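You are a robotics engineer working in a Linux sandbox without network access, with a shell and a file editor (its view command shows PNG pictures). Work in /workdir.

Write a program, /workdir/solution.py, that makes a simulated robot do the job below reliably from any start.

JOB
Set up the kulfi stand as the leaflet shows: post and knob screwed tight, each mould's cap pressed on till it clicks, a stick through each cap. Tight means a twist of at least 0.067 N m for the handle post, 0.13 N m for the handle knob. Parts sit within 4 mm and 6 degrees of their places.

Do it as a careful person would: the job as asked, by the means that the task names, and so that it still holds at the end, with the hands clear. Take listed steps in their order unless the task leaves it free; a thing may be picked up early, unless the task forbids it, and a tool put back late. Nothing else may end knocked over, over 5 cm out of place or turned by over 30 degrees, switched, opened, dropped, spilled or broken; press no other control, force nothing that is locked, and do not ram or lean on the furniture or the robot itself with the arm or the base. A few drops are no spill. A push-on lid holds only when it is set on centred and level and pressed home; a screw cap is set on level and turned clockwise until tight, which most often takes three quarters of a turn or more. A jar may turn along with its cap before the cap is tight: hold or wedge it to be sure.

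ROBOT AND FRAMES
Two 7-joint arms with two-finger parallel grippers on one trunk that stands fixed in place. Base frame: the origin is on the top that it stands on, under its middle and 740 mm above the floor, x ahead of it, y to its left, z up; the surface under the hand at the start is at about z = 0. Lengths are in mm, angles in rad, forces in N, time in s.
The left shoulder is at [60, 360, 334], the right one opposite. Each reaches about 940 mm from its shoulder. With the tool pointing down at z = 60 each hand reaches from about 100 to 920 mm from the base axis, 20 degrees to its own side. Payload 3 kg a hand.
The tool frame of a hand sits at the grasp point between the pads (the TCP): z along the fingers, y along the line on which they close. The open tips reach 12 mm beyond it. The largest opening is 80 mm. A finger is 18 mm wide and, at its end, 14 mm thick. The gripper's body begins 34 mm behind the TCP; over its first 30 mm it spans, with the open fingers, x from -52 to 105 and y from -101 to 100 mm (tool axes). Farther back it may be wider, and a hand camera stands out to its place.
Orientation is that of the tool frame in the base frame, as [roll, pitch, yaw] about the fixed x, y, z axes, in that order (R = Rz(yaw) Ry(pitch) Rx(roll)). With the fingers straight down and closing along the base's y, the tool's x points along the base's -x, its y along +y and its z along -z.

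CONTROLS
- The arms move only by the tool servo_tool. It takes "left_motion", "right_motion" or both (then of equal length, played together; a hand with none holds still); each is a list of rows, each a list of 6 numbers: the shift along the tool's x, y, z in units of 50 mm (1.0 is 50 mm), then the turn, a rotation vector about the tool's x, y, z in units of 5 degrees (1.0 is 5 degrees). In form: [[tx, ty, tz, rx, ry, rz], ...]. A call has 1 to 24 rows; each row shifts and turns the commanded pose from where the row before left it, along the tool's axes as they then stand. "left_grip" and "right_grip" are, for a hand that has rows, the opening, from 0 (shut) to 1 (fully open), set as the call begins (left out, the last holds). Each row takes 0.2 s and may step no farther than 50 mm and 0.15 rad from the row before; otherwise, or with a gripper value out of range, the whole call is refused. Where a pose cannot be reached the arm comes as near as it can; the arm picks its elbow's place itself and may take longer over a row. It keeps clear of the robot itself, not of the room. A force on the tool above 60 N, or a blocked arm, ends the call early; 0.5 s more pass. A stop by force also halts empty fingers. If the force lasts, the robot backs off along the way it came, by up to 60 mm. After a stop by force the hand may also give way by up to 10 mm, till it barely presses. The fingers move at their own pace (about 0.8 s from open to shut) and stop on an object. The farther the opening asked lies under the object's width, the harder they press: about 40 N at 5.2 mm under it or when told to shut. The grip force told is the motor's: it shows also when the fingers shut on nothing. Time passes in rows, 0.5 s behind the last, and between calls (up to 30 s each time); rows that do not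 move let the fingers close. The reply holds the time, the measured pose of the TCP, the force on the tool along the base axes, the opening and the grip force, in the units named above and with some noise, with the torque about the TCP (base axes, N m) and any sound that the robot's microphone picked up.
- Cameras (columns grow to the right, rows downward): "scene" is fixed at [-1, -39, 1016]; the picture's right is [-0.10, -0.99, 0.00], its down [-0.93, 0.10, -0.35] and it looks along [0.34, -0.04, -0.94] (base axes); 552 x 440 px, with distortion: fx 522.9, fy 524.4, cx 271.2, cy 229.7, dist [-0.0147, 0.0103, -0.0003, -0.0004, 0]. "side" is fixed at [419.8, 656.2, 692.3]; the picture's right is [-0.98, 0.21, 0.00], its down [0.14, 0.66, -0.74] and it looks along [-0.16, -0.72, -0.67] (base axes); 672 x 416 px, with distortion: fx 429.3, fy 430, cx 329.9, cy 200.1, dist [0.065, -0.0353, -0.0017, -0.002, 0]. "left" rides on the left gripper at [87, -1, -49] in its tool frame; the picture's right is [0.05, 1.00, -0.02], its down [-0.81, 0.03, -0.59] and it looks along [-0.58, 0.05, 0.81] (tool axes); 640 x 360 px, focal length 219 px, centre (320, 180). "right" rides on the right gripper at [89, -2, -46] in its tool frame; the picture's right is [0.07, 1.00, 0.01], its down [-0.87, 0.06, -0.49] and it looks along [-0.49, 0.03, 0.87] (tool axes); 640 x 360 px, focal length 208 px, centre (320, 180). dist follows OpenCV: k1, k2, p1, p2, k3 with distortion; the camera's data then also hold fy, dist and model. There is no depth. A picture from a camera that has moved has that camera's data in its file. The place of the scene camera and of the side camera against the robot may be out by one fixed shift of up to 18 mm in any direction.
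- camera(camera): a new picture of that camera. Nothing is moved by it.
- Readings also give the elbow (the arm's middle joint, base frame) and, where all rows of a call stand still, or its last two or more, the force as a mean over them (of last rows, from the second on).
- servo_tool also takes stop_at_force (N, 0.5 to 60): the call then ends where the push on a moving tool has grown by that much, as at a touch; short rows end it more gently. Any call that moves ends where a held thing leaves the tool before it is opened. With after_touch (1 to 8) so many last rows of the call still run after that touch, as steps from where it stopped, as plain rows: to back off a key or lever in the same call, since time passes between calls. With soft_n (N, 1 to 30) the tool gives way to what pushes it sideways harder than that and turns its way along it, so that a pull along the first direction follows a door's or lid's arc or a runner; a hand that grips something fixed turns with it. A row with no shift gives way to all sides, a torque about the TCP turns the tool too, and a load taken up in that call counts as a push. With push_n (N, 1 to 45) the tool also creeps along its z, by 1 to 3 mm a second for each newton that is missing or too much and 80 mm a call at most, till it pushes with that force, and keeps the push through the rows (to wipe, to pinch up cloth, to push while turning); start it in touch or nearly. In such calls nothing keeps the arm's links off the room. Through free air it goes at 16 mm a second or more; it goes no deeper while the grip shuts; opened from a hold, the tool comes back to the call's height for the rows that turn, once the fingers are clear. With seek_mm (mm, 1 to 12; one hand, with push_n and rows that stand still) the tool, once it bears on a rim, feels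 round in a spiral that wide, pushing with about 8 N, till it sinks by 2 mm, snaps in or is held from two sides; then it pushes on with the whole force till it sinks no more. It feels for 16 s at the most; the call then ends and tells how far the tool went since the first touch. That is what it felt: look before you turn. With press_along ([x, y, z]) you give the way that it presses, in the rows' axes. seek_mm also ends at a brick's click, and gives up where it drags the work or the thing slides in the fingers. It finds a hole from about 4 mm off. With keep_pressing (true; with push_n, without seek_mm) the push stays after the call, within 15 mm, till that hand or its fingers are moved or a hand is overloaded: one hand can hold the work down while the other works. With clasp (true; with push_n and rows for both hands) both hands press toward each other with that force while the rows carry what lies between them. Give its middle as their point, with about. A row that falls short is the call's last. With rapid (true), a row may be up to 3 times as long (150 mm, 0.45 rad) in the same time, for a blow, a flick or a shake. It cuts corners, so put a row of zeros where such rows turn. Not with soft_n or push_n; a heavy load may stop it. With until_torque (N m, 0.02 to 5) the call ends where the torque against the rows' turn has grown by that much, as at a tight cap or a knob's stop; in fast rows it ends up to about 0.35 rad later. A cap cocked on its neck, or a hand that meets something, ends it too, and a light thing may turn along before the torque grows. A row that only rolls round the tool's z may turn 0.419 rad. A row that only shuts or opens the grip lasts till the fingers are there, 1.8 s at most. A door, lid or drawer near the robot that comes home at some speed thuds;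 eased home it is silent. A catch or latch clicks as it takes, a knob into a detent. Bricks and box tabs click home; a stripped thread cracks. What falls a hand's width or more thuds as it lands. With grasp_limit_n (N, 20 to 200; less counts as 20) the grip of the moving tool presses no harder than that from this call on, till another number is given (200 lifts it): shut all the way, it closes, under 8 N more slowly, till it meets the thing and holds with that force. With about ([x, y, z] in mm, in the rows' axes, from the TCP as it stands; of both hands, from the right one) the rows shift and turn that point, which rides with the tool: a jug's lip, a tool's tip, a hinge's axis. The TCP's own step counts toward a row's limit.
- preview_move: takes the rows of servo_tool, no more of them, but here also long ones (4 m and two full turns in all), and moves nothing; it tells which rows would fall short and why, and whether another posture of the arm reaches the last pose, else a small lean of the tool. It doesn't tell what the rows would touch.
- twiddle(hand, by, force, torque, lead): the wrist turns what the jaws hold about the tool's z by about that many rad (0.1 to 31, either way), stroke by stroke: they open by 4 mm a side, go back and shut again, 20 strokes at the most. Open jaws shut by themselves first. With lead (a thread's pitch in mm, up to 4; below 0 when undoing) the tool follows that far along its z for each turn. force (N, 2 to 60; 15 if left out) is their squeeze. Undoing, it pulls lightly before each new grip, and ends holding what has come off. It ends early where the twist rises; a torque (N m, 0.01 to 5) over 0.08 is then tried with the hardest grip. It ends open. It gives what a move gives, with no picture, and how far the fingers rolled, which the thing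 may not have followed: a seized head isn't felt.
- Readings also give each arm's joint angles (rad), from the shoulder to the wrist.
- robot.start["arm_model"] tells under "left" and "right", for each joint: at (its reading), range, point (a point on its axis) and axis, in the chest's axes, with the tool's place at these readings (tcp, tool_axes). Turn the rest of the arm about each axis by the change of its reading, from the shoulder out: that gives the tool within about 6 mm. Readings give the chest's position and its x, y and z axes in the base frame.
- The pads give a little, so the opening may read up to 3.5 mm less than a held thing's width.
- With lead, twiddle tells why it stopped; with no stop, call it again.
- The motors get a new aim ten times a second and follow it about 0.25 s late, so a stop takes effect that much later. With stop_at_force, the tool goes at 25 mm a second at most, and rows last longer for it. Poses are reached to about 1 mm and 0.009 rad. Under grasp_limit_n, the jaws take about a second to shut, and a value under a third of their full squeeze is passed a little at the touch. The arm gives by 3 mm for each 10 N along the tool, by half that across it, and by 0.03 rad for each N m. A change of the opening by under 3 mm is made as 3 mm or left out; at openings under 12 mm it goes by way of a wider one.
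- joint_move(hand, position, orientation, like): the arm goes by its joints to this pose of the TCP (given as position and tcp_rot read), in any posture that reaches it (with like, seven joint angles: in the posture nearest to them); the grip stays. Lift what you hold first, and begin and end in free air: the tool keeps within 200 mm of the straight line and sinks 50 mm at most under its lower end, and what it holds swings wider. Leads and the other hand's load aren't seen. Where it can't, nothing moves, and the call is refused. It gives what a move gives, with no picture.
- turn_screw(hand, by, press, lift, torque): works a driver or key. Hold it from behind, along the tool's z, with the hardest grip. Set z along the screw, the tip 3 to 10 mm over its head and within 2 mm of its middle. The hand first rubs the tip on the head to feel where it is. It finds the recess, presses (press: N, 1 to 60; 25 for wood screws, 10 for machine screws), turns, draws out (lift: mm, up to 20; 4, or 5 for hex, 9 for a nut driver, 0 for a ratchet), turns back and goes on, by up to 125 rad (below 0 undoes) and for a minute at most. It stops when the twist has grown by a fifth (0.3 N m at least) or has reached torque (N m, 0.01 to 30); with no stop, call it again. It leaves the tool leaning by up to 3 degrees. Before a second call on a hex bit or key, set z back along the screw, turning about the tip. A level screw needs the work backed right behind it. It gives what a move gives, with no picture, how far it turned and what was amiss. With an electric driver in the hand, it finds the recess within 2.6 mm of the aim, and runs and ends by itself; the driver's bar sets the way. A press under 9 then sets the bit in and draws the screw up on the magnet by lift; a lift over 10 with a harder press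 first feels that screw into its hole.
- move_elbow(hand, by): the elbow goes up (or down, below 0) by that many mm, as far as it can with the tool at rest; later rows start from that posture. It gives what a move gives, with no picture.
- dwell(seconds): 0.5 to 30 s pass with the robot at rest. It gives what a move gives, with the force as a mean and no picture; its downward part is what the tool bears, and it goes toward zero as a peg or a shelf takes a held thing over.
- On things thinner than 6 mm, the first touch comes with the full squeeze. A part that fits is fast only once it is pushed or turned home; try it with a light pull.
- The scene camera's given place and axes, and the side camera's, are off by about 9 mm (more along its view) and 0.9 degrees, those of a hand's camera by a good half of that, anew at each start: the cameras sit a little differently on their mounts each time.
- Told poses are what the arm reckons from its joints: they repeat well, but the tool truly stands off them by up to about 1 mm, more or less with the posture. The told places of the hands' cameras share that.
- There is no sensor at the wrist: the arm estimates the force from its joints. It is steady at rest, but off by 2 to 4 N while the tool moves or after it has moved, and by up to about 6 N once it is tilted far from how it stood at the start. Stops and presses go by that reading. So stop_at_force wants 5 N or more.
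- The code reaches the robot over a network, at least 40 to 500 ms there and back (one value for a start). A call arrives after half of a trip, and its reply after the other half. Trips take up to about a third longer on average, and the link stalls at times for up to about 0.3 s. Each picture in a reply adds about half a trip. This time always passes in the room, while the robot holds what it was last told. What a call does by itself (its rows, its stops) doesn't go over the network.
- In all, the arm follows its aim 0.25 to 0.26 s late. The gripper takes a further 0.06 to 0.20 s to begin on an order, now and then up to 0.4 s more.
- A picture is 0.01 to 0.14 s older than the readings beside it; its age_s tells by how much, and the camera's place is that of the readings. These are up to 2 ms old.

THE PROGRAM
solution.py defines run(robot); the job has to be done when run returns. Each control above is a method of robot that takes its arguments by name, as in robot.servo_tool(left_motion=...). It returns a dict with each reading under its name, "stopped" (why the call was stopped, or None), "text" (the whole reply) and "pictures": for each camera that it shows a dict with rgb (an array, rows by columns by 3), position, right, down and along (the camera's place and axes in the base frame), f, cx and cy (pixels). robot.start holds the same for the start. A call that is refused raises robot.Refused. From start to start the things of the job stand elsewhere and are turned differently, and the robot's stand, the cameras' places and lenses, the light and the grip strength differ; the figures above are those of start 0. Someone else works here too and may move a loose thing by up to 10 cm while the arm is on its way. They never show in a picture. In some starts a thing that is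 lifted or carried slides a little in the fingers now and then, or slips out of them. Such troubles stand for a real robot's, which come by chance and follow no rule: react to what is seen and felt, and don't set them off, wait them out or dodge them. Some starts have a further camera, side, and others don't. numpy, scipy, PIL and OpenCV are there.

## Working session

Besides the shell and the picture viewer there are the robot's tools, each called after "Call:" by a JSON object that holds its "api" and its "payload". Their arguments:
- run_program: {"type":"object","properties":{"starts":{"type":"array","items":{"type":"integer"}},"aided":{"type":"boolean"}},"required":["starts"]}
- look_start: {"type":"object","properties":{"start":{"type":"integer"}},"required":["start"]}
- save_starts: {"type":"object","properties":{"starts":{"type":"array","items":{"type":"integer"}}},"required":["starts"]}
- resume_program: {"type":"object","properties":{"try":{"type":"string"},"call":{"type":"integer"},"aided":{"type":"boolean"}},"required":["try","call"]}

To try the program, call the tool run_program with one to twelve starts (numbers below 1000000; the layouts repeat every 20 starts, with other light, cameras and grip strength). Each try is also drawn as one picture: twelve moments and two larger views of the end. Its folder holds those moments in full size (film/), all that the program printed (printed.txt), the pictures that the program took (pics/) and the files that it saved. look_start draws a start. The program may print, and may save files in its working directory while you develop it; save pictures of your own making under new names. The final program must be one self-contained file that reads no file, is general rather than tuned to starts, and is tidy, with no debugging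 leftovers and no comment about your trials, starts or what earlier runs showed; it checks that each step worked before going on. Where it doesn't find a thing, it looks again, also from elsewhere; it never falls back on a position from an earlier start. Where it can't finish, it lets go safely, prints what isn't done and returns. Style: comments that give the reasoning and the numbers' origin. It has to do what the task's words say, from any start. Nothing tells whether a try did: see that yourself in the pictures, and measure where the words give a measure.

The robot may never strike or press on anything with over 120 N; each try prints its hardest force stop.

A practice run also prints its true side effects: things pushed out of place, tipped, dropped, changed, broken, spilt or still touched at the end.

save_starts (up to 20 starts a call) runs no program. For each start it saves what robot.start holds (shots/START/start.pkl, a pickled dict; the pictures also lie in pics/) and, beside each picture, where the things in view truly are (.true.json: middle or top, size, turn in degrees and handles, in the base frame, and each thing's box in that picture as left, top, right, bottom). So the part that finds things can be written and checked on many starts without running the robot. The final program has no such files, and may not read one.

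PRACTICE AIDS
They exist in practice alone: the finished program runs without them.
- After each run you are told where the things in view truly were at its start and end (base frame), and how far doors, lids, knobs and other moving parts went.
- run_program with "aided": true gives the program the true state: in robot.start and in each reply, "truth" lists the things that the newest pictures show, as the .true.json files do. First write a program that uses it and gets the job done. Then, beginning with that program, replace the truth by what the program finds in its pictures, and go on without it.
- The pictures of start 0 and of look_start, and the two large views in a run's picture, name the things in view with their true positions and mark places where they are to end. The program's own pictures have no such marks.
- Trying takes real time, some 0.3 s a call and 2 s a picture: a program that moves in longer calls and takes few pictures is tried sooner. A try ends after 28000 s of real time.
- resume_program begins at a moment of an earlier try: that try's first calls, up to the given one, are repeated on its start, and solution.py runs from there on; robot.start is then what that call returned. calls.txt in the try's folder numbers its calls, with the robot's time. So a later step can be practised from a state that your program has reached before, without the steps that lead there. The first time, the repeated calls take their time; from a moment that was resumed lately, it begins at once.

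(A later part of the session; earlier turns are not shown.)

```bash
                placings[lean] = self.placings(arm, part.kind, lean)
                costs += placings[lean][0][0] if placings[lean] else 100
                costs += 6 * abs(lean - HANDLING[part.kind].lean) + 80 * np.abs(tool_axes(poses)[:, :, 1] @ part.axes[:, 2])
                if part.kind in (KNOB, CAP):
                    costs += 25 * darkness_beside(views, part, poses[:, 3])
                options += [(cost, lean, pose) for cost, pose in zip(costs, poses)]
        fallback, unfit = None, set()
        for _, lean, pose in spaced(sorted(options, key=lambda option: option[0])):
            if lean not in unfit and self.can_reach(arm, pose, opening, columns):
                if self.choose_seat(arm, part.kind, placings[lean]):
                    return pose, True
                fallback = pose if fallback is None else fallback
                unfit.add(lean)
        if fallback is None:
            raise NoWay(f"the {arm.name} hand can't get at a {part.kind.name}")
        return fallback, False

    # ---- handling --------------------------------------------------------------------------

    def nearest(self, kind, point):
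        parts = [part for part in self.loose if part.kind is kind and span(part.position - point) < 60]
        if not parts:
            raise Trouble(f"a {kind.name} is no longer where it was")
        return min(parts, key=lambda part: span(part.position - point))

    def take(self, kind, attempt):
        """Picks up a part of this kind. Those near an arm's base allow few leans and go first."""
        self.search(kind)
        choices = sorted(((arm, part) for arm in self.arms for part in self.loose if part.kind is kind),
                         key=lambda choice: span(choice[1].position - choice[0].base))
        arm, part = choices[attempt // 2 % len(choices)]
        self.use(arm)
        views = self.survey(arm, part.at(UP * kind.height / 2))
        part = self.nearest(kind, part.position)
        pose, has_seat = self.choose_grasp(arm, part, views)
        if not has_seat:
            self.turn_stand()
            raise Trouble("no free seat was within reach")

        # A last look from just above it: someone may have moved it while the hand was on its way.
        expected, lift = part.position, part.at(UP * kind.height)[2] - pose[2] + 28
        arm.travel(shifted(pose, up=lift), self.travel_height(arm), part.width + 13)
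        view = arm.view()
        if likeness([view], part, grid(expected, 2, 1)).max() < 0.7 * kind.least:
            raise Trouble(f"a {kind.name} is no longer where it was")
        refine(views + [view], part)
        pose = shifted(pose, part.position - expected)
        arm.settle(shifted(pose, up=lift - 8))
        if arm.move(pose, 6, rest=1, stop_at_force=TOUCH) and arm.pose[2] > pose[2] + 2:
            self.bumps += [[*(arm.position + side * arm.axes[:, 1] * (arm.opening / 2 + 7))[:2], 7, arm.pose[2] - 8]
                           for side in (-1, 1)]
            raise Trouble(f"the fingers met something beside a {kind.name}")
        arm.grip(0)
        if not -5 < arm.opening - part.width < 3 or arm.opening < 2:
            raise Trouble(f"the grip missed a {kind.name}")
        self.loose.remove(part)
        arm.held, arm.source, self.bumps = part.held_by(arm), arm.pose, []
        # The flat pads centre the part between them and square it to their faces.
        arm.held.place[1] = 0
        arm.held.rest_axes = tool_axes(np.array([0, 0, 0, 0, upright_lean(arm.held)])).T
        arm.move(shifted(arm.pose, up=45), 15)
        return arm

    def bring(self, arm):
        """Carries the load to just over a free seat; returns the seat and the pose that seats it."""
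        part, kind = arm.held, arm.held.kind
        self.use(arm)
        arm.rise(self.travel_height(arm))
        choice = self.choose_seat(arm, kind, self.placings(arm, kind, upright_lean(part)))
        if not choice:
            self.turn_stand()
            raise Trouble("no free seat was within reach")
        seat, pose = choice

        def seated():
            home = np.array([0, 0, 0, pose[3], upright_lean(part)])
            foot = self.stand.position + self.stand.axes @ self.seat_foot(kind, seat)
            return shifted(home, foot - tool_axes(home) @ part.place[:3])

        def check():
            known = self.stand.place.copy()
            if self.track_stand([self.view(arm)]) > 3:
                self.inspect(arm)
                raise Trouble("the stand has been moved")
            if self.stand in self.marks():
                # One slanting picture of the bare, shiny stand is worth less than two from above.
                self.stand.place[:] = known

        arm.travel(shifted(seated(), up=self.travel_height(arm) - seated()[2]), self.travel_height(arm))
        check()
        over = self.scale[0] * (HANDLING[kind].entry - HANDLING[kind].home)
        arm.move(shifted(seated(), up=over + 14), 25, rest=1)
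        check()
        arm.settle(shifted(seated(), up=over + 8))
        return seat, seated()

    def lower(self, arm, home, beyond=4.0):
        """Goes down till something bears, the last 6 mm slowly; tells how far over `home` that was."""
        slow = shifted(home, up=6)
        way = line(slow, shifted(home, up=-beyond), 2)
        arm.play(np.r_[line(arm.aim, slow, 5), way] if arm.aim[2] > slow[2] else way, stop_at_force=TOUCH)
        return arm.pose[2] - home[2]

    def let_go(self, arm):
        """Opens only a little, for the neighbours stand close, and draws straight up."""
        arm.grip(release_opening(arm.opening))
        arm.held = None
        arm.move(shifted(arm.pose, up=45), 15)

    def start_thread(self, arm, home):
        """Slips post or knob over its stud and gives it a first turn, so that it stays there."""
        kind = arm.held.kind
        stud_top = self.scale[0] * (HANDLING[kind].entry - HANDLING[kind].home)
        slipped = shifted(home, up=stud_top - self.scale[0] * LOOSE_FIT[kind])
        enough, heights = 0.6 * LOOSE_FIT[kind], []
        sideways = tool_axes(home)[:, 1]
        for shift in [0, 5 * sideways, 0, *(2 * unit(np.arange(6) * np.pi / 3))]:
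            if heights:
                arm.move(shifted(arm.pose, up=10))
                arm.settle(shifted(slipped, shift, up=arm.pose[2] - slipped[2]))
            heights.append(self.lower(arm, shifted(slipped, shift), 8))
            # If it has slid in the fingers, a touch beside the hole tells where the stud's top is.
            if heights[-1] < (LOOSE_FIT[kind] if len(heights) < 3 else heights[1]) - enough:
                arm.move(shifted(arm.pose, up=-2, turn=-0.9), turn=0.08, pressing=True)
                arm.move(shifted(arm.aim, up=2))
                return self.let_go(arm)
        raise Trouble(f"the {kind.name} did not find its stud")

    def press_cap(self, arm, home):
        """The arm gives about 1 mm to 2 N, so each step past the touch adds some 8 N."""
        arm.heard = ""
        if self.lower(arm, home, 3) > 6:
            raise Trouble("a cap met the mould's rim")
        touch = arm.aim
        for depth in (5, 9, 13):
            arm.move(shifted(touch, up=-depth), 2, rest=2, pressing=True)
            if "snap" in arm.heard:
                break
        arm.move(shifted(touch, up=min(arm.pose[2] - touch[2], 0)), 4)
        self.let_go(arm)

    def push_cap(self, arm, home):
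        """For a cap too stiff for the pads' friction: the shut fingertips push on its boss."""
        boss = shifted(home, up=self.level(HANDLING[CAP].home + CAP.height) + self.grip_height(CAP, home[4]) - 2 - home[2])
        arm.settle(shifted(boss, up=20))
        arm.grip(0)
        self.lower(arm, boss)
        touch, rest = arm.aim, arm.push
        while "snap" not in arm.heard and arm.push - rest < 42 and touch[2] - arm.aim[2] < 26:
            arm.move(shifted(arm.aim, up=-3), 2, rest=2, pressing=True)
        arm.move(shifted(touch, up=30), 8)

    def add(self, kind, attempt):
        """Puts one more part of this kind on the stand, and sees that it sits where it belongs."""
        arm = next((arm for arm in self.arms if arm.held), None) or self.take(kind, attempt)
        seat, home = self.bring(arm)
        if kind in TIGHT:
            self.start_thread(arm, home)
        elif kind is CAP:
            self.press_cap(arm, home)
            if "snap" not in arm.heard:
                self.push_cap(arm, home)
        else:
            if self.lower(arm, home, 8) > 6:
                raise Trouble(f"a {kind.name} did not go in")
            self.let_go(arm)
        part = Part(STICK_END if kind is STICK else kind, self.seat_foot(kind, seat), self.scale, self.stand)
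        self.fitted[kind, seat] = part
        views = self.inspect(arm)
        if kind not in TIGHT:
            refine(views, part, 2)

    # ---- screwing --------------------------------------------------------------------------

    def over_handle(self, kind):
        """Brings a free hand, open and upright, round post or knob. Returns the arm, the pose from
        which it can turn farthest clockwise, and how far that is."""
        for arm in sorted((arm for arm in self.arms if not arm.held), key=lambda arm: arm.parked):
            point = self.stand.at(UP * (HANDLING[kind].home + HANDLING[kind].grip + 2))
            yaws = self.stances(arm, point, 0.0, 50, self.obstacles(self.fitted[kind, 0]), 60)[0][:, 3]
            yaws = max(np.split(yaws, np.flatnonzero(np.diff(yaws) > 0.2) + 1), key=len)[1:-1]
            if len(yaws) < 12:
                continue
            if arm.parked:
                self.use(arm)
                self.inspect(arm)
            pose = np.array([*self.stand.position[:2], point[2], yaws[-1], 0])
            arm.travel(shifted(pose, up=50), self.travel_height(arm), self.scale[0] * kind.width + 16)
            arm.settle(shifted(pose, up=45))
            if arm.move(pose, 6, rest=1, stop_at_force=TOUCH):
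                raise Trouble(f"the fingers met the {kind.name}")
            for stroke in np.arange(min(yaws[-1] - yaws[0], 4.7), 0.6, -0.6):
                if arm.robot_can_follow(line(pose, shifted(pose, up=-8, turn=-stroke), turn=0.2)):
                    arm.settle(pose, pressing=False)
                    arm.aim, arm.aim_axes = pose, tool_axes(pose)
                    return arm, pose, stroke
            arm.move(shifted(pose, up=50))
        raise NoWay(f"no hand can turn the {kind.name}")

    def tighten(self, kind):
        """Screws the part down in strokes. Left alone the stand spins along at under 0.1 N m, so the
        hand also presses it on the counter: 8 mm of the arm's give are 15 N, which hold 0.4 N m.
        That it slips beyond this spares the thread."""
        arm, pose, stroke = self.over_handle(kind)
        opening, depth, turned = self.scale[0] * kind.width + 12, 8, 0.0

        def turn(by, pace, readings, **stop):
            """One stroke. The twist read after letting go is the joint's own friction."""
            arm.grip(0, pressing=True)
            if not -5 < arm.opening - self.scale[0] * kind.width < 3:
                raise Trouble(f"the {kind.name} is not on its stud")
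            arm.move(shifted(pose, up=-depth), 4, pressing=True)
            stopped = arm.move(shifted(pose, up=-depth, turn=-by), turn=pace, pressing=True, **stop)
            twist, yaw = arm.mean_twist(readings), arm.aim[3]
            arm.move(shifted(arm.aim, up=pose[2] - arm.aim[2]), 8, pressing=True)
            arm.grip(opening, pressing=True)
            twist -= arm.mean_twist(readings)
            arm.move(np.array([*pose[:3], yaw, 0]), pressing=True)
            arm.move(pose, turn=0.38, pressing=True)
            return stopped, twist, pose[3] - yaw

        # Either thread takes about six turns at the most.
        while turned < 11 * 2 * np.pi:
            stopped, twist, by = turn(stroke, 0.2, 1, until_torque=0.3)
            turned += max(by, 2)
            if stopped or twist > 0.15:
                # The reading is good to about 0.04 N m; twice that is the margin.
                if turn(0.3, 0.03, 4)[1] > TIGHT[kind] + 0.08:
                    arm.move(shifted(pose, up=50))
                    self.inspect(arm)
                    return
                depth = min(depth + 2, 14)
        raise Trouble(f"the {kind.name} does not get tight")

    def turn_stand(self):
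        """Turns the stand by its knob to bring other seats into reach; clockwise keeps the knob tight."""
        if (KNOB, 0) not in self.fitted:
            return
        arm, pose, stroke = self.over_handle(KNOB)
        turned = shifted(pose, turn=-min(stroke, 1.6))
        arm.grip(0, pressing=True)
        arm.move(turned, turn=0.1, rest=1, pressing=True)
        self.stand.place[5] += turned[3] - pose[3]
        self.let_go(arm)
        self.inspect(arm)

    # ---- the whole -------------------------------------------------------------------------

    def persist(self, step, attempts=8):
        for attempt in range(attempts):
            try:
                return step(attempt)
            except (Trouble, self.robot.Refused) as trouble:
                print(f"Trying again: {trouble}")
                reason = trouble
                self.recover()
        raise Trouble(reason)

    def recover(self):
        """Gets the working hand up into free air, with its load if it still has it."""
        for arm in self.arms:
            if arm.parked:
                continue
            arm.relax()
            if arm.held and arm.opening < max(arm.held.width - 6, 2):
                arm.held = None
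            if not arm.held and arm.squeeze > 5:
                arm.grip(release_opening(arm.opening))
            arm.rise(self.travel_height(arm))

    def assemble(self):
        self.find_stand()
        self.persist(lambda _: self.calibrate(self.right), 3)
        self.persist(lambda _: self.calibrate(self.left), 3)
        for kind, handling in HANDLING.items():
            for _ in range(handling.count):
                self.persist(lambda attempt: self.add(kind, attempt))
            if kind in TIGHT:
                self.persist(lambda _: self.tighten(kind), 3)

    def withdraw(self):
        for arm in self.arms:
            if not arm.parked:
                self.park(arm)


def release_opening(width):
    """Under 12 mm the gripper opens by way of a wider opening."""
    return max(width + 6, 14)


def upright_lean(held):
    """The lean at which the hand holds this load upright."""
    axis = held.holder.axes.T @ held.axes[:, 2]
    return np.arctan2(axis[0], -axis[2])


def spaced(options, most=14):
    """The first options (..., pose) that aren't nearly the same as one before them."""
    kept = []
    for option in options:
        if all(np.abs((option[-1] - other[-1]) / [20, 20, 20, 0.2, 0.05]).max() > 1 for other in kept):
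            kept.append(option)
            if len(kept) == most:
                break
    return kept


def darkness_beside(views, part, yaws):
    """How much darker than the rest of its surroundings it is where the fingers would come down.
    What is in their way down there is dark: the edge of a board or base plate, an empty socket."""
    def ground(yaws):
        patch = np.array([[x, y * (part.width / 2 + out)] for x in (-12, 0, 12) for y in (-1, 1) for out in (7, 15, 22)])
        points = part.position + patch[:, :1] * unit(yaws)[:, None] + patch[:, 1:] * unit(yaws + np.pi / 2)[:, None]
        colours = np.ma.masked_invalid([view.colour(view.pixels(points)) for view in views])
        return colours.mean(0).filled(colours.mean())
    pale = np.percentile(ground(np.arange(12) * np.pi / 12), 75, axis=(0, 1))
    return np.clip(2.5 * (0.85 - (ground(yaws) / pale).min(-1)), 0, 1).mean(1)


def run(robot):
    job = Job(robot)
    try:
        job.assemble()
    except Trouble as trouble:
        print("Not done:", trouble)
    job.withdraw()
E
python3 - <<'E'
s=open('/workdir/dev/p1_motion.py').read()
s=s.replace('''def unit(angle):''','''class NoWay(Trouble):
    """A move was ruled out before it began."""


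def unit(angle):''',1)
s=s.replace('raise Trouble(f"the {self.name} arm has no safe way there")','raise NoWay(f"the {self.name} arm has no safe way there")').replace('''raise Trouble(f"the {self.name} arm can't get there")''','''raise NoWay(f"the {self.name} arm can't get there")''')
s=s.replace('''        self.twist = get("torque")[2]
''','''        self.twist, self.squeeze = get("torque")[2], float(get("finger_force"))
''')
s=s.replace('''        self.home = self.pose.copy()
''','''        self.source = self.pose
''')
s=s.replace('''    def straighten(self):''','''    def mean_twist(self, readings):
        twists = [self.twist]
        while len(twists) < readings:
            self.play(self.aim[None], pressing=True)
            twists.append(self.twist)
        return np.mean(twists)

    def relax(self):
        """Takes back any push, and reads the gripper anew."""
        self.move(self.pose, 4, rest=2)

    def straighten(self):''')
open('/workdir/dev/p1_motion.py','w').write(s)
E
```

```text
(no output)
```

```bash
cd /workdir/dev; ls -la; wc -l p1_motion.py p2_vision.py p3_job.py; cat build; cat p1_motion.py
```

```text
total 140
drwxr-xr-x 2 agent agent  4096 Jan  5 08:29 .
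drwxr-xr-x 8 agent agent  4096 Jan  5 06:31 ..
-rw-r--r-- 1 agent agent  3162 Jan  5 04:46 base0.py
-rw-r--r-- 1 agent agent  4639 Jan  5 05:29 base1.py
-rw-r--r-- 1 agent agent  6514 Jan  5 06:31 base2.py
-rwxr-xr-x 1 agent agent    75 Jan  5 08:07 build
-rw-r--r-- 1 agent agent   612 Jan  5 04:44 crop.py
-rw-r--r-- 1 agent agent  1978 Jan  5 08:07 data.py
-rw-r--r-- 1 agent agent  1280 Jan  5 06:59 fake.py
-rw-r--r-- 1 agent agent  2675 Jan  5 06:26 kin0.py
-rwxr-xr-x 1 agent agent   196 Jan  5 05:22 lg
-rw-r--r-- 1 agent agent   656 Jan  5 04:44 mont.py
-rw-r--r-- 1 agent agent  2583 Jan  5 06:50 ortho0.py
-rw-r--r-- 1 agent agent 17128 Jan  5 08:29 p1_motion.py
-rw-r--r-- 1 agent agent 14531 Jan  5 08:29 p2_vision.py
-rw-r--r-- 1 agent agent 31777 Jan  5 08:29 p3_job.py
-rw-r--r-- 1 agent agent  2149 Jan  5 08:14 ref.pkl
-rw-r--r-- 1 agent agent  1369 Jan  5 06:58 room0.py
-rw-r--r-- 1 agent agent  2911 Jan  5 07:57 survey0.py
  350 p1_motion.py
  277 p2_vision.py
  603 p3_job.py
 1230 total
#!/bin/bash
cd /workdir/dev; cat p1_motion.py p2_vision.py > /tmp/w/lib.py
"""Sets up the kulfi stand: post, knob, six moulds, six caps, six sticks.

Lengths are in mm, angles in rad. A hand's pose is [x, y, z, yaw, lean]: the jaws always close
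along a level line, and the wrist leans by `lean` toward the heading `yaw`, away from its camera.
Every part is round and upright, so it may be set down with any yaw, but with the lean it was
taken with.
"""
from collections import namedtuple

import cv2
import numpy as np
from scipy.optimize import least_squares
from scipy.spatial.transform import Rotation

UP = np.array([0.0, 0.0, 1.0])


class Trouble(Exception):
    """A step did not go as planned; it may be tried again."""


class NoWay(Trouble):
    """A move was ruled out before it began."""


def unit(angle):
    """Level unit vector(s) with this heading."""
    angle = np.asarray(angle, float)
    return np.stack([np.cos(angle), np.sin(angle), np.zeros_like(angle)], -1)


def heading(vector):
    return np.arctan2(vector[..., 1], vector[..., 0])


def span(vector):
    """Length of a vector's level part."""
    return np.hypot(vector[..., 0], vector[..., 1])


def wrap(angle, period=2 * np.pi):
    return (angle + period / 2) % period - period / 2


def tool_axes(pose):
    """The tool's x, y and z axes as columns, for one pose or many."""
    ahead, lean = unit(pose[..., 3]), pose[..., 4:5]
    x = np.sin(lean) * UP - np.cos(lean) * ahead
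    z = -np.cos(lean) * UP - np.sin(lean) * ahead
    return np.stack([x, np.cross(z, x), z], -1)


def shifted(pose, shift=0.0, up=0.0, turn=0.0):
    pose = np.array(pose, float)
    pose[..., :3] += shift + up * UP
    pose[..., 3] += turn
    return pose


def line(start, end, step=40.0, turn=0.13):
    """Poses from start (left out) to end; a row may go 50 mm and 0.15 rad at most."""
    way = end - start
    rows = int(max(np.linalg.norm(way[:3]) / step, np.linalg.norm(way[3:]) / turn)) + 1
    return start + way * np.arange(1, rows + 1)[:, None] / rows


def gap_to_columns(points, columns):
    """Distance of points (..., 3) from the nearest upright cylinder [x, y, radius, top]."""
    columns = np.asarray(columns, float)
    side = span(points[..., None, :2] - columns[:, :2]) - columns[:, 2]
    above = points[..., None, 2] - columns[:, 3]
    return np.where(np.minimum(side, above) > 0, np.hypot(side, above), np.maximum(side, above)).min(-1)


def hand_points(opening):
    """Points that fill the hand, in tool axes. Boxes are (x from, x to, y from, y to, z from, z to)."""
    half = opening / 2
    boxes = [(-9, 9, half, half + 14, -6, 12), (-10, 10, half, half + 19, -20, -6), (-11, 11, half, half + 27, -34, -20),
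             (-18, 18, 0, 100, -42, -34), (-23, 23, 0, 104, -54, -46), (-29, 29, 0, 104, -76, -60),  # body
             (-54, -25, 0, 36, -76, -46), (27, 80, 0, 10, -76, -66), (76, 107, 0, 19, -76, -48)]    # plug, camera
    points = np.concatenate([
        np.stack(np.meshgrid(*(np.linspace(low, high, int((high - low) / 8) + 2)
                               for low, high in zip(box[::2], box[1::2]))), -1).reshape(-1, 3) for box in boxes])
    return np.r_[points, points * [1, -1, 1]]


def clearance(poses, opening, columns):
    """The least gap between the hand and the columns, for each pose."""
    hand, columns = hand_points(opening), np.array(columns, float)
    gaps = []
    for pose in poses:
        near = columns[span(columns - pose[:4]) - columns[:, 2] < 135]
        gaps.append(gap_to_columns(pose[:3] + hand @ tool_axes(pose).T, near).min() if len(near) else 99)
    return np.array(gaps)


class Room:
    """Where the arms' links may not go. The robot keeps clear of itself, but not of the room.

    The kit lies in the corner of a counter. Measured from the stand, along the counter's edges,
    the back wall is 380 ahead, and the side wall 625 to the right with a window sill on it. The
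    leaflet leans toward the back wall at 50 degrees, from 200 ahead, left of the stand.
    """
    # The camera mast at the robot's middle: foot, bracket and pole, as [x, y, radius, top].
    MAST = [[0, 0, 52, 75], [45, 0, 35, 110], [-50, 0, 45, 120], [-15, 0, 25, 2000]]
    # Boxes as (lowest corner, highest corner) in [ahead, left, up].
    BOXES = np.array([[[380, -3e3, -3e3], [3e3, 3e3, 3e3]],      # back wall
                      [[85, -3e3, 770], [3e3, 3e3, 3e3]],        # shelf on it
                      [[240, -3e3, 675], [3e3, 3e3, 3e3]],       # room for the shelf's brackets
                      [[-3e3, -3e3, -3e3], [3e3, -625, 3e3]],    # side wall
                      [[-3e3, -3e3, 410], [-255, -555, 500]]])   # window sill

    def __init__(self):
        self.origin, self.axes = None, np.eye(3)

    def anchor(self, origin, yaw):
        self.origin, self.axes = origin.copy(), np.stack([unit(yaw), unit(yaw + np.pi / 2), UP], 1)

    def place(self, ahead, left):
        return self.origin + self.axes @ [ahead, left, 0]

    def gap(self, points):
        gap = gap_to_columns(points, self.MAST)
        if self.origin is None:
            return gap
        local = (points - self.origin) @ self.axes
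        outside = np.maximum(self.BOXES[:, 0] - local[..., None, :], local[..., None, :] - self.BOXES[:, 1])
        to_box = np.linalg.norm(np.maximum(outside, 0), axis=-1) + np.minimum(outside.max(-1), 0)
        to_leaflet = np.maximum((local - [200, 0, 0]) @ [-0.77, 0, 0.64], -50 - local[..., 1])
        return np.min([gap, to_box.min(-1), to_leaflet], 0)


class Arm:
    """One arm: its readings, a model of its joints, and moves that are checked before they run."""

    def __init__(self, robot, name, room):
        self.robot, self.name, self.room = robot, name, room
        self.side = 1 if name == "left" else -1
        model, chest = robot.start["arm_model"][name], np.array(robot.start["chest position"])
        self.at, self.limits = np.array(model["at"]), np.array(model["range"])
        self.joint_axes = np.array(model["axis"])
        self.joint_points = np.array(model["point"] + [model["tcp"]]) + chest
        self.model_tool = np.array(model["tool_axes"]).T
        self.base = self.joint_points[0] * [1, 1, 0]
        self.forearm_sense = np.sign(self.joint_axes[4] @ (self.joint_points[5] - self.joint_points[3]))
        self.mount, self.held, self.parked, self.heard = np.zeros(6), None, False, ""
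        self.read(robot.start)
        self.source = self.pose

    def read(self, reply):
        def get(key):
            return np.array(reply[f"{self.name}_{key}"], float)
        self.joints, self.opening = get("joint angles"), float(get("opening"))
        self.position = get("position")
        self.axes = Rotation.from_euler("xyz", get("tcp_rot")).as_matrix()
        self.push = reply.get(f"{self.name}_mean force", get("ft_force"))[2]
        self.twist, self.squeeze = get("torque")[2], float(get("finger_force"))
        self.heard += str(reply.get("heard", ""))
        # The last joint turns by almost a full circle, so it tells on which lap the yaw is.
        lap = self.bearing(self.position) + self.side * self.joints[6]
        yaw = lap + wrap(heading(self.axes[:, 1]) - np.pi / 2 - lap)
        self.pose = np.array([*self.position, yaw, np.arctan2(self.axes[2, 0], -self.axes[2, 2])])
        self.aim, self.aim_axes = self.pose, self.axes

    def bearing(self, point):
        return heading(point[..., :3] - self.base)

    # ---- the model -------------------------------------------------------------------------

    def forward(self, joints):
        """Joint axes, joint points with the TCP last, and tool axes, for rows of joint angles."""
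        turn = np.tile(np.eye(3), (len(joints), 1, 1))
        axes, points = [], [np.tile(self.joint_points[0], (len(joints), 1))]
        for axis, link, angle in zip(self.joint_axes, np.diff(self.joint_points, axis=0), (joints - self.at).T):
            axes.append(turn @ axis)
            turn = turn @ Rotation.from_rotvec(angle[:, None] * axis).as_matrix()
            points.append(points[-1] + turn @ link)
        return np.stack(axes, 1), np.stack(points, 1), turn @ self.model_tool

    def solve(self, joints, poses, free=1.0):
        """Least joint motion that reaches the poses, which is how the robot itself moves."""
        goal = tool_axes(poses)
        for _ in range(14):
            axes, points, tool = self.forward(joints)
            error = np.c_[(poses[:, :3] - points[:, 7]) / 1000,
                          Rotation.from_matrix(goal @ tool.swapaxes(1, 2)).as_rotvec()]
            reached = np.abs(error).max(1) < 1e-3
            if reached.all():
                break
            slope = np.concatenate([np.cross(axes, points[:, 7:] - points[:, :7]) / 1000, axes], 2) * free
            step = (slope @ np.linalg.solve(slope.swapaxes(1, 2) @ slope + 1e-4 * np.eye(6), error[..., None]))[..., 0]
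            joints = joints + step / np.maximum(1, np.abs(step).max(1, keepdims=True) / 0.4)
        return joints, reached

    def upright(self, poses):
        """Joint angles with the elbow straight up (third joint at zero), and whether they will do."""
        bearing = self.bearing(poses)
        seed = np.tile([0, 0, 0, 2.2, 0, 0.9, 0], (len(poses), 1))
        seed[:, 0], seed[:, 6] = -self.side * bearing, self.side * (poses[:, 3] - bearing)
        joints, reached = self.solve(seed, poses, (np.arange(7) != 2)[:, None])
        # A forearm that has to roll far is close to a stretched wrist, where the elbow swings out.
        return joints, reached & self.allowed(joints, 0.06, 15) & (np.abs(joints[:, 4]) < 1.0)

    def balls(self, joints):
        """Middles and radii of balls that cover upper arm, elbow, forearm, wrist, hand and camera."""
        axes, points, tool = self.forward(joints)
        balls = [(points[:, 1] + share * (points[:, 2] - points[:, 1]), 58) for share in (0.35, 0.6, 0.85)]
        balls += [(points[:, joint] + out * axes[:, joint], 56) for joint in (3, 5) for out in (-58, 58)]
        balls += [(points[:, 5] - back * axes[:, 4] * self.forearm_sense, 60) for back in (340, 230)]
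        balls += [(points[:, 7] + tool @ middle, radius) for *middle, radius in
                  ([0, 0, -240, 50], [0, 0, -135, 45], [0, 72, -65, 35], [0, -72, -65, 35], [90, 0, -68, 25])]
        return np.stack([middle for middle, _ in balls], 1), np.array([radius for _, radius in balls])

    def room_gap(self, joints):
        middles, radii = self.balls(joints)
        return (self.room.gap(middles) - radii).min(1)

    def allowed(self, joints, joint_margin, room_margin):
        """A joint at its end makes the robot throw the elbow about, so that is ruled out too."""
        to_end = np.minimum(joints - self.limits[:, 0], self.limits[:, 1] - joints).min(1)
        return (to_end > joint_margin) & (self.room_gap(joints) > room_margin)

    def eased(self, poses):
        """The poses, each moved from or toward the arm's base as far as joints and walls require."""
        outward = unit(self.bearing(poses))[:, None] * np.array(sorted(range(-140, 260, 20), key=abs))[:, None]
        tries = shifted(np.repeat(poses[:, None], outward.shape[1], 1), outward)
        good = self.upright(tries.reshape(-1, 5))[1].reshape(tries.shape[:2])
        good &= span(tries[..., :3] - self.base) > np.minimum(60 + tries[..., 2], 220)
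        return tries[np.arange(len(poses)), good.argmax(1)], good.any(1)

    def can_follow(self, poses):
        joints = self.joints[None]
        room_margin = min(0.0, self.room_gap(joints)[0] - 3)
        for pose in poses:
            joints, reached = self.solve(joints, pose[None])
            if not (reached & self.allowed(joints, 0.015, room_margin))[0]:
                return False
        return True

    # ---- moves -----------------------------------------------------------------------------

    def rows(self, poses):
        rows, position, axes = [], self.aim[:3], self.aim_axes
        for pose in poses:
            turn = Rotation.from_matrix(axes.T @ tool_axes(pose)).as_rotvec()
            rows.append(np.r_[axes.T @ (pose[:3] - position) / 50, np.degrees(turn) / 5].round(6).tolist())
            position, axes = pose[:3], tool_axes(pose)
        return rows

    def robot_can_follow(self, poses):
        """The robot's own word on the way, which includes its distance from itself."""
        poses = poses[np.unique(np.linspace(0, len(poses) - 1, 24).round().astype(int))]
        try:
            reply = self.robot.preview_move(**{f"{self.name}_motion": self.rows(poses)})
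        except self.robot.Refused:
            return False
        return not any("fall short" in key for key in reply)

    def play(self, poses, opening=None, pressing=False, **options):
        """Runs the poses; True if a stop that was asked for ended them.

        Rows count from the robot's aim. In free air that is the measured pose; while the hand
        is `pressing`, the aim lies beyond it, and the arm's give makes the force.
        """
        if not self.can_follow(poses):
            raise NoWay(f"the {self.name} arm has no safe way there")
        if opening is not None:
            options[f"{self.name}_grip"] = float(np.clip(opening / 80, 0, 1))
        for first in range(0, len(poses), 24):
            chunk = poses[first:first + 24]
            reply = self.robot.servo_tool(**{f"{self.name}_motion": self.rows(chunk)}, **options)
            self.read(reply)
            if any("out of reach" in key for key in reply):
                raise Trouble(f"the {self.name} arm fell short")
            if reply["stopped"]:
                if "stop_at_force" in options or "until_torque" in options:
                    return True
                raise Trouble(reply["stopped"])
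            if pressing:
                self.aim, self.aim_axes = chunk[-1], tool_axes(chunk[-1])
        return False

    def move(self, pose, step=40.0, turn=0.13, rest=0, **options):
        return self.play(np.array([*line(self.aim, pose, step, turn)] + [pose] * rest), **options)

    def settle(self, pose, **options):
        """Moves there, then takes out what the joints' friction has left of the way."""
        self.move(pose, rest=1, **options)
        for _ in range(2):
            if span(self.pose - pose) > 0.4 or np.abs(self.axes - tool_axes(pose)).max() > 0.006:
                self.move(pose, rest=1)

    def grip(self, opening, **options):
        self.play(self.aim[None], opening, **options)

    def mean_twist(self, readings):
        twists = [self.twist]
        while len(twists) < readings:
            self.play(self.aim[None], pressing=True)
            twists.append(self.twist)
        return np.mean(twists)

    def relax(self):
        """Takes back any push, and reads the gripper anew."""
        self.move(self.pose, 4, rest=2)

    def straighten(self):
        """The elbow creeps sideways from move to move; this puts it back up, the hand at rest."""
        joints, good = self.upright(self.pose[None])
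        if abs(self.joints[2]) > 0.2 and good[0]:
            turn = Rotation.from_matrix(self.axes).as_euler("xyz")
            try:
                self.read(self.robot.joint_move(hand=self.name, position=self.position.tolist(),
                                                orientation=turn.tolist(), like=joints[0].tolist()))
            except self.robot.Refused:
                pass

    def route(self, start, end, height):
        """Up to `height`, round the arm's base on an arc, and down to the end."""
        def polar(pose):
            return np.array([span(pose[:3] - self.base), self.bearing(pose), max(pose[2], height), *pose[3:]])
        a, b = polar(start), polar(end)
        length = np.linalg.norm((b - a)[:3] * [1, max(a[0], b[0], 350), 1])
        arc = np.linspace(a, b, int(max(length / 38, np.linalg.norm((b - a)[3:]) / 0.125)) + 2)
        arc[:, :3] = self.base + arc[:, :1] * unit(arc[:, 1]) + arc[:, 2:3] * UP
        corners = [start, *self.eased(np.r_[line(start, arc[0]), arc[1:], line(arc[-1], end)][:-1])[0], end]
        return np.concatenate([line(p, q, 48, 0.14) for p, q in zip(corners, corners[1:])])

    def rise(self, height):
        if self.pose[2] < height - 2:
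            self.play(self.route(self.pose, self.eased(shifted(self.pose, up=height - self.pose[2])[None])[0][0], height))

    def travel(self, pose, height, opening=None):
        if abs(self.joints[2]) > 0.2:
            self.rise(height)
            self.straighten()
        way = self.route(self.pose, pose, height)
        if not self.robot_can_follow(way):
            raise NoWay(f"the {self.name} arm can't get there")
        self.parked = False
        self.play(np.r_[way, [pose]], opening)

    def view(self):
        """A new picture from this hand, with the fingers blanked out."""
        view = View(self.robot.camera(camera=self.name)["pictures"][self.name], self.mount)
        for side in (-1, 1):
            finger = [[x, side * (self.opening / 2 + y), z] for x in (-12, 12)
                      for y, z in ((1, 14), (17, 14), (1, -36), (32, -36))]
            view.hide(self.position + finger @ self.axes.T)
        return view
```

```bash
cd /workdir/dev; cat p2_vision.py
```

```text
# ---- seeing --------------------------------------------------------------------------------

# The kit at its middle size; all parts share one scale, which is measured on the stand.
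# A part is seen by the outline of a cylinder (`radius`, from `low` to `high` over its foot).
# `tint` weighs red, green and blue so that this outline's inside is the brighter side, against
# the dark boards as well as the pale counter. `least` is the likeness that clutter stays under.
Kind = namedtuple("Kind", "name height width radius low high tint least")
STAND = Kind("stand", 56, 179, 89.5, 6.5, 6.5, None, 0.19)            # mirror-like: any edge counts
POST = Kind("post", 86, 16, 8, 75, 75, (-0.3, 0, 1), 0.45)            # the bright shoulder round its stud
KNOB = Kind("knob", 25, 31, 15.4, 12, 22, (-2, 0, 1.4), 0.42)         # the black head
MOULD = Kind("mould", 85, 42, 19.4, 85, 85, (-0.6, -0.3, -0.1), 0.4)  # the dark mouth in its bright rim
CAP = Kind("cap", 18, 48, 23.8, 0, 11.5, (-2, 2.2, 0), 0.42)          # the green skirt
STICK = Kind("stick", 130, 6, 3, 0, 130, (1.2, 1.8, -2.2), 0.36)      # pale wood
STICK_END = STICK._replace(low=92, tint=(2, 0, -1.8), least=0.25)     # what shows of it over a cap
SEATS = 61.3 * unit(np.arange(6) * np.pi / 3)                         # the stand's six rings


class Part:
    """A thing of the kit. `place` holds the middle of its foot and a small turn (a rotation vector),
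    in the axes of its holder: the stand, a hand, or with none the robot's base."""

    def __init__(self, kind, foot, scale, holder=None):
        self.kind, self.scale, self.holder = kind, scale, holder
        self.place, self.rest_axes = np.array([*foot, 0, 0, 0], float), np.eye(3)
        self.likeness = 0.0

    @property
    def position(self):
        if self.holder is None:
            return self.place[:3].copy()
        return self.holder.position + self.holder.axes @ self.place[:3]

    @property
    def axes(self):
        own = Rotation.from_rotvec(self.place[3:]).as_matrix() @ self.rest_axes
        return own if self.holder is None else self.holder.axes @ own

    @property
    def width(self):
        return self.scale[0] * self.kind.width

    def at(self, local):
        return self.position + self.scale * local @ self.axes.T

    def held_by(self, holder):
        part = Part(self.kind, (self.position - holder.position) @ holder.axes, self.scale, holder)
        part.rest_axes = holder.axes.T @ self.axes
        return part

    def columns(self):
        """Upright cylinders that cover the part; the thin one is a stud, boss or stick."""
        wide = self.at(UP * (self.kind.high if self.kind is CAP else self.kind.height))
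        thin = self.at(UP * self.kind.height)
        return [[*wide[:2], self.width / 2, wide[2]], [*thin[:2], 6.5, thin[2]]]


def circle(radius, height, count):
    outward = unit(np.arange(count) * 2 * np.pi / count)
    return radius * outward + height * UP, np.cross(UP, outward)


def outline(kind, eye, count):
    """Points and anticlockwise tangents of what is seen from `eye` (..., 3), in the part's axes."""
    if kind is STAND:
        # The base's rim, the hub, and for each seat its ring's two edges and its collar.
        circles = [circle(kind.radius, kind.high, 4 * count), circle(9, 55, count // 3)]
        circles += [(seat + points, tangents) for seat in SEATS for points, tangents in
                    (circle(radius, height, count // 3) for radius, height in ((21.1, 52.3), (17.9, 52.3), (15.9, 11.5)))]
        return [np.concatenate(column) for column in zip(*circles)]
    # The wall shows within this angle of the eye's side; there the outline is the lower circle.
    facing = np.arccos(kind.radius / np.maximum(span(eye), kind.radius))[..., None]
    angle = wrap((np.arange(count) + 0.5) * 2 * np.pi / count) + 0 * facing
    height = np.where(np.abs(angle) < facing, kind.low, kind.high)
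    upward = np.zeros(count)
    if kind in (STICK, STICK_END):
        # Most points go on its two sides, above the tube that it may stand in.
        ends = np.abs(np.sin((np.arange(count) + 0.5) * 2 * np.pi / count)) < 0.25
        upward = np.where(ends, 0, (-1) ** np.arange(count))
        angle = np.where(ends, angle, upward * facing)
        height = np.where(ends, height, kind.high - 0.72 * (kind.high - kind.low) * np.cumsum(~ends) / np.sum(~ends))
    outward = unit(heading(eye)[..., None] + angle)
    tangents = np.where(upward[:, None] == 0, np.cross(UP, outward), upward[:, None] * UP)
    return kind.radius * outward + height[..., None] * UP, tangents


class View:
    """A picture and its camera. `mount` corrects the camera's told place: a shift and a turn in
    its own axes, shared by all pictures of that camera."""

    def __init__(self, picture, mount):
        self.mount, self.told_position = mount, np.array(picture["position"], float)
        self.told_axes = np.array([picture[key] for key in ("right", "down", "along")], float).T
        self.focal, self.centre = picture["f"], np.array([picture["cx"], picture["cy"]]) - 0.5
        # The offset keeps the grain of dark places from counting as contrast.
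        self.colours = picture["rgb"].astype(np.float32) + 15

    @property
    def eye(self):
        return self.told_position + self.told_axes @ self.mount[:3]

    def pixels(self, points):
        local = (points - self.eye) @ (self.told_axes @ Rotation.from_rotvec(self.mount[3:]).as_matrix())
        return self.centre + self.focal * local[..., :2] / np.maximum(local[..., 2:], 1)

    def hide(self, corners):
        """Blanks out a convex thing that is in the way."""
        hull = cv2.convexHull(self.pixels(corners).clip(-5e3, 5e3).astype(np.int32))
        cv2.fillConvexPoly(self.colours, hull, (np.nan,) * 3)

    def colour(self, pixels):
        """Colours at these pixels; NaN where they are hidden or outside the picture."""
        flat = pixels.reshape(len(pixels), -1, 2).clip(-9, 5e3).astype(np.float32)
        colours = cv2.remap(self.colours, flat, None, cv2.INTER_LINEAR, borderValue=(np.nan,) * 3)
        return colours.reshape(*pixels.shape[:-1], 3)

    def edge(self, points, tangents):
        """The outline's pixels and its outward normals in the picture."""
        pixels = self.pixels(points)
        along = self.pixels(points + tangents) - pixels
        return pixels, along[..., ::-1] * [-1, 1] / (span(along)[..., None] + 1e-9)


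def contrast(kind, inside, outside):
    change = 2 * (inside - outside) / (inside + outside)
    return np.abs(change).sum(-1) if kind.tint is None else change @ np.float32(kind.tint)


def likeness(views, part, feet, slack=2.5, count=12):
    """How much each of many places looks like the part, from about 0 (nothing) to 1.

    Colours are compared `slack` mm to each side of the outline. A straight edge scores nothing,
    since its far side counts against it, and a printed picture doesn't keep its place when it is
    seen from elsewhere.
    """
    total, seen = np.zeros(len(feet)), np.zeros(len(feet))
    for view in views:
        middle = feet + part.scale * part.kind.high * UP
        shown = np.flatnonzero((np.abs(view.pixels(middle) - view.centre) < view.centre + 20).all(1))
        for some in np.array_split(shown, len(shown) // 4000 + 1) if len(shown) else []:
            points, tangents = outline(part.kind, (view.eye - feet[some]) @ part.axes / part.scale, count)
            pixels, normals = view.edge(feet[some, None] + part.at(points) - part.position, tangents @ part.axes.T)
            reach = np.maximum(1, slack * view.focal / np.linalg.norm(view.eye - middle[some], axis=1))
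            step = normals * reach[:, None, None]
            votes = np.tanh(2.5 * contrast(part.kind, view.colour(pixels - step), view.colour(pixels + step)))
            if part.kind.tint is None:
                # Clutter changes along the outline as much as across it.
                step = step[..., ::-1] * [1, -1]
                votes -= np.tanh(2.5 * contrast(part.kind, view.colour(pixels - step), view.colour(pixels + step)))
            total[some] += np.nansum(votes, 1) / votes.shape[1]
            seen[some] += np.isfinite(votes).mean(1)
    return total / np.maximum(seen, 0.7 * min(len(views), 3))


Match = namedtuple("Match", "view part points normals offsets weights")


def match(view, part, reach):
    """Looks across the part's outline, `reach` pixels each way, for the edges of the picture."""
    points, tangents = outline(part.kind, (view.eye - part.position) @ part.axes / part.scale, 48)
    pixels, normals = view.edge(part.at(points), tangents @ part.axes.T)
    steps = np.arange(-reach - 1.5, reach + 1.6, 0.5)
    across = pixels[:, None] + steps[:, None] * normals[:, None]
    profile = np.mean([view.colour(across + side * normals[:, None, ::-1] * [1, -1]) for side in (-1, 0, 1)], 0)
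    # One mean for the whole profile, so that a blurred edge isn't drawn to its dark side.
    change = (profile[:, :-4] - profile[:, 4:]) / profile.mean(1, keepdims=True)
    strength = np.nan_to_num(contrast(part.kind, 1 + change / 2, 1 - change / 2))
    steps = steps[2:-2]
    peak = (strength * np.exp(-0.5 * (steps / reach) ** 2))[:, 1:-1]
    peak = 1 + np.argmax(peak * (strength[:, 1:-1] >= np.maximum(strength[:, :-2], strength[:, 2:])), 1)
    before, best, after = (strength[np.arange(len(peak)), peak + k] for k in (-1, 0, 1))
    good = (best > 0.1) & (best >= np.maximum(before, after))
    shift = steps[peak] + 0.25 * (after - before) / np.maximum(2 * best - before - after, 1e-6)
    offsets = (pixels * normals).sum(1) + shift
    return Match(view, part, points[good], normals[good], offsets[good], np.tanh(3 * best[good]))


def misfit(found):
    """Pixels by which the edges lie outside the outline."""
    return found.offsets - (found.view.pixels(found.part.at(found.points)) * found.normals).sum(1)


def adjust(matches, free, tolerance=0.5):
    """Fits arrays in place to the edges. `free` lists (array, what it was thought to be, spread)."""
    prior = np.concatenate([before for _, before, _ in free])
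    spread = np.concatenate([np.broadcast_to(each, len(array)) for array, _, each in free])
    loose = spread > 0

    def residuals(change):
        values = prior.copy()
        values[loose] += change * spread[loose]
        for array, _, _ in free:
            array[:], values = values[:len(array)], values[len(array):]
        errors = []
        for found in matches:
            error = misfit(found)
            if found.part.kind is not STAND and len(error):
                # Blur and glare swell an outline by up to half a pixel; that tells nothing of its distance.
                error = error - 0.5 * np.tanh(2 * error.mean()) * (1 - span(found.normals.mean(0))) ** 2
            errors.append(np.arcsinh(error / tolerance) * found.weights)
        # Neighbouring edge points err together, so each counts for less than a whole measurement.
        return np.concatenate([change, 0.5 * np.concatenate(errors)])

    start = (np.concatenate([array for array, _, _ in free]) - prior)[loose] / spread[loose]
    residuals(least_squares(residuals, start, method="lm", xtol=1e-4, ftol=1e-4).x)


def fit(views, parts, free, reaches=(5, 3, 2)):
    """Draws the parts' outlines onto the edges, by changing the (array, spread) pairs in `free`."""
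    free = [(array, array.copy(), spread) for array, spread in free]
    for reach in reaches:
        matches = [match(view, part, reach) for view in views for part in parts]
        adjust([found for found in matches if len(found.points) > 12] or matches, free)


def support(view, part):
    """The share of the outline that has an edge within a pixel."""
    return np.sum(np.abs(misfit(match(view, part, 2))) < 1) / len(outline(part.kind, UP, 48)[0])


def grid(middle, reach, step, heights=(0,)):
    steps = np.arange(-(reach // step), reach // step + 1) * step
    points = np.stack(np.meshgrid(steps, steps, heights), -1).reshape(-1, 3)
    return middle + points[span(points) <= reach]


def align(views, stand, marks, feet, yaws, slack=2.5):
    """Puts the stand where its marks look best, of all these places and turns. Over 1 is convincing."""
    scores = []
    for yaw in yaws:
        stand.place[5] = yaw
        scores.append(np.mean([likeness(views, mark, feet + mark.position - stand.position, slack) / mark.kind.least
                               for mark in marks], 0))
    yaw, foot = np.unravel_index(np.argmax(scores), np.shape(scores))
    stand.place[:3], stand.place[5] = feet[foot], yaws[yaw]
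    return np.max(scores)


def find_empty_stand(view, feet, yaws, scales, slack):
    stands = [Part(STAND, feet[0], np.array([scale], float)) for scale in scales]
    for stand in stands:
        stand.likeness = align([view], stand, [stand], feet, yaws, slack) * STAND.least
    return max(stands, key=lambda stand: stand.likeness)


def spot(views, kind, scale, feet):
    """Parts of this kind, at those of the places that look like one."""
    scores = likeness(views, Part(kind, feet[0], scale), feet)
    found = []
    while len(found) < 9 and scores.max() > 0.7 * kind.least:
        part = Part(kind, feet[scores.argmax()], scale)
        scores[span(feet - part.position) < max(14, 0.8 * kind.width)] = -1
        refine(views, part)
        found.append(part)
    return [part for part in found if part.likeness > kind.least]


def refine(views, part, spread=3.0):
    # Only a cap is flat enough to rest aslant, on the edge of a board.
    tilt = 0.08 if part.kind is CAP and part.holder is None else 0
    fit(views, [part], [(part.place, [spread] * 3 + [tilt, tilt, 0])], (4, 2))
    part.likeness = likeness(views, part, part.position[None], 1.5, 24)[0]


def counter_heading(views):
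    """The way that most level edges run (walls, leaflet, boards), within 45 degrees of straight ahead."""
    yaws, votes = np.radians(np.arange(-45, 45)), 0
    for view in views:
        grey = np.sqrt(np.nan_to_num(view.colours).mean(2))
        grey = cv2.normalize(grey, None, 0, 255, cv2.NORM_MINMAX, cv2.CV_8U)
        ends = cv2.createLineSegmentDetector().detect(grey)[0].reshape(-1, 2, 2)
        rays = np.dstack([(ends - view.centre) / view.focal, np.ones((len(ends), 2))]) @ view.told_axes.T
        level = rays / -rays[..., 2:]
        off = wrap(heading(level[:, 1] - level[:, 0]) - yaws[:, None], np.pi / 2)
        votes += np.exp(-(off / 0.04) ** 2) @ span(ends[:, 1] - ends[:, 0]) ** 1.5
    return yaws[np.argmax(votes)]
```

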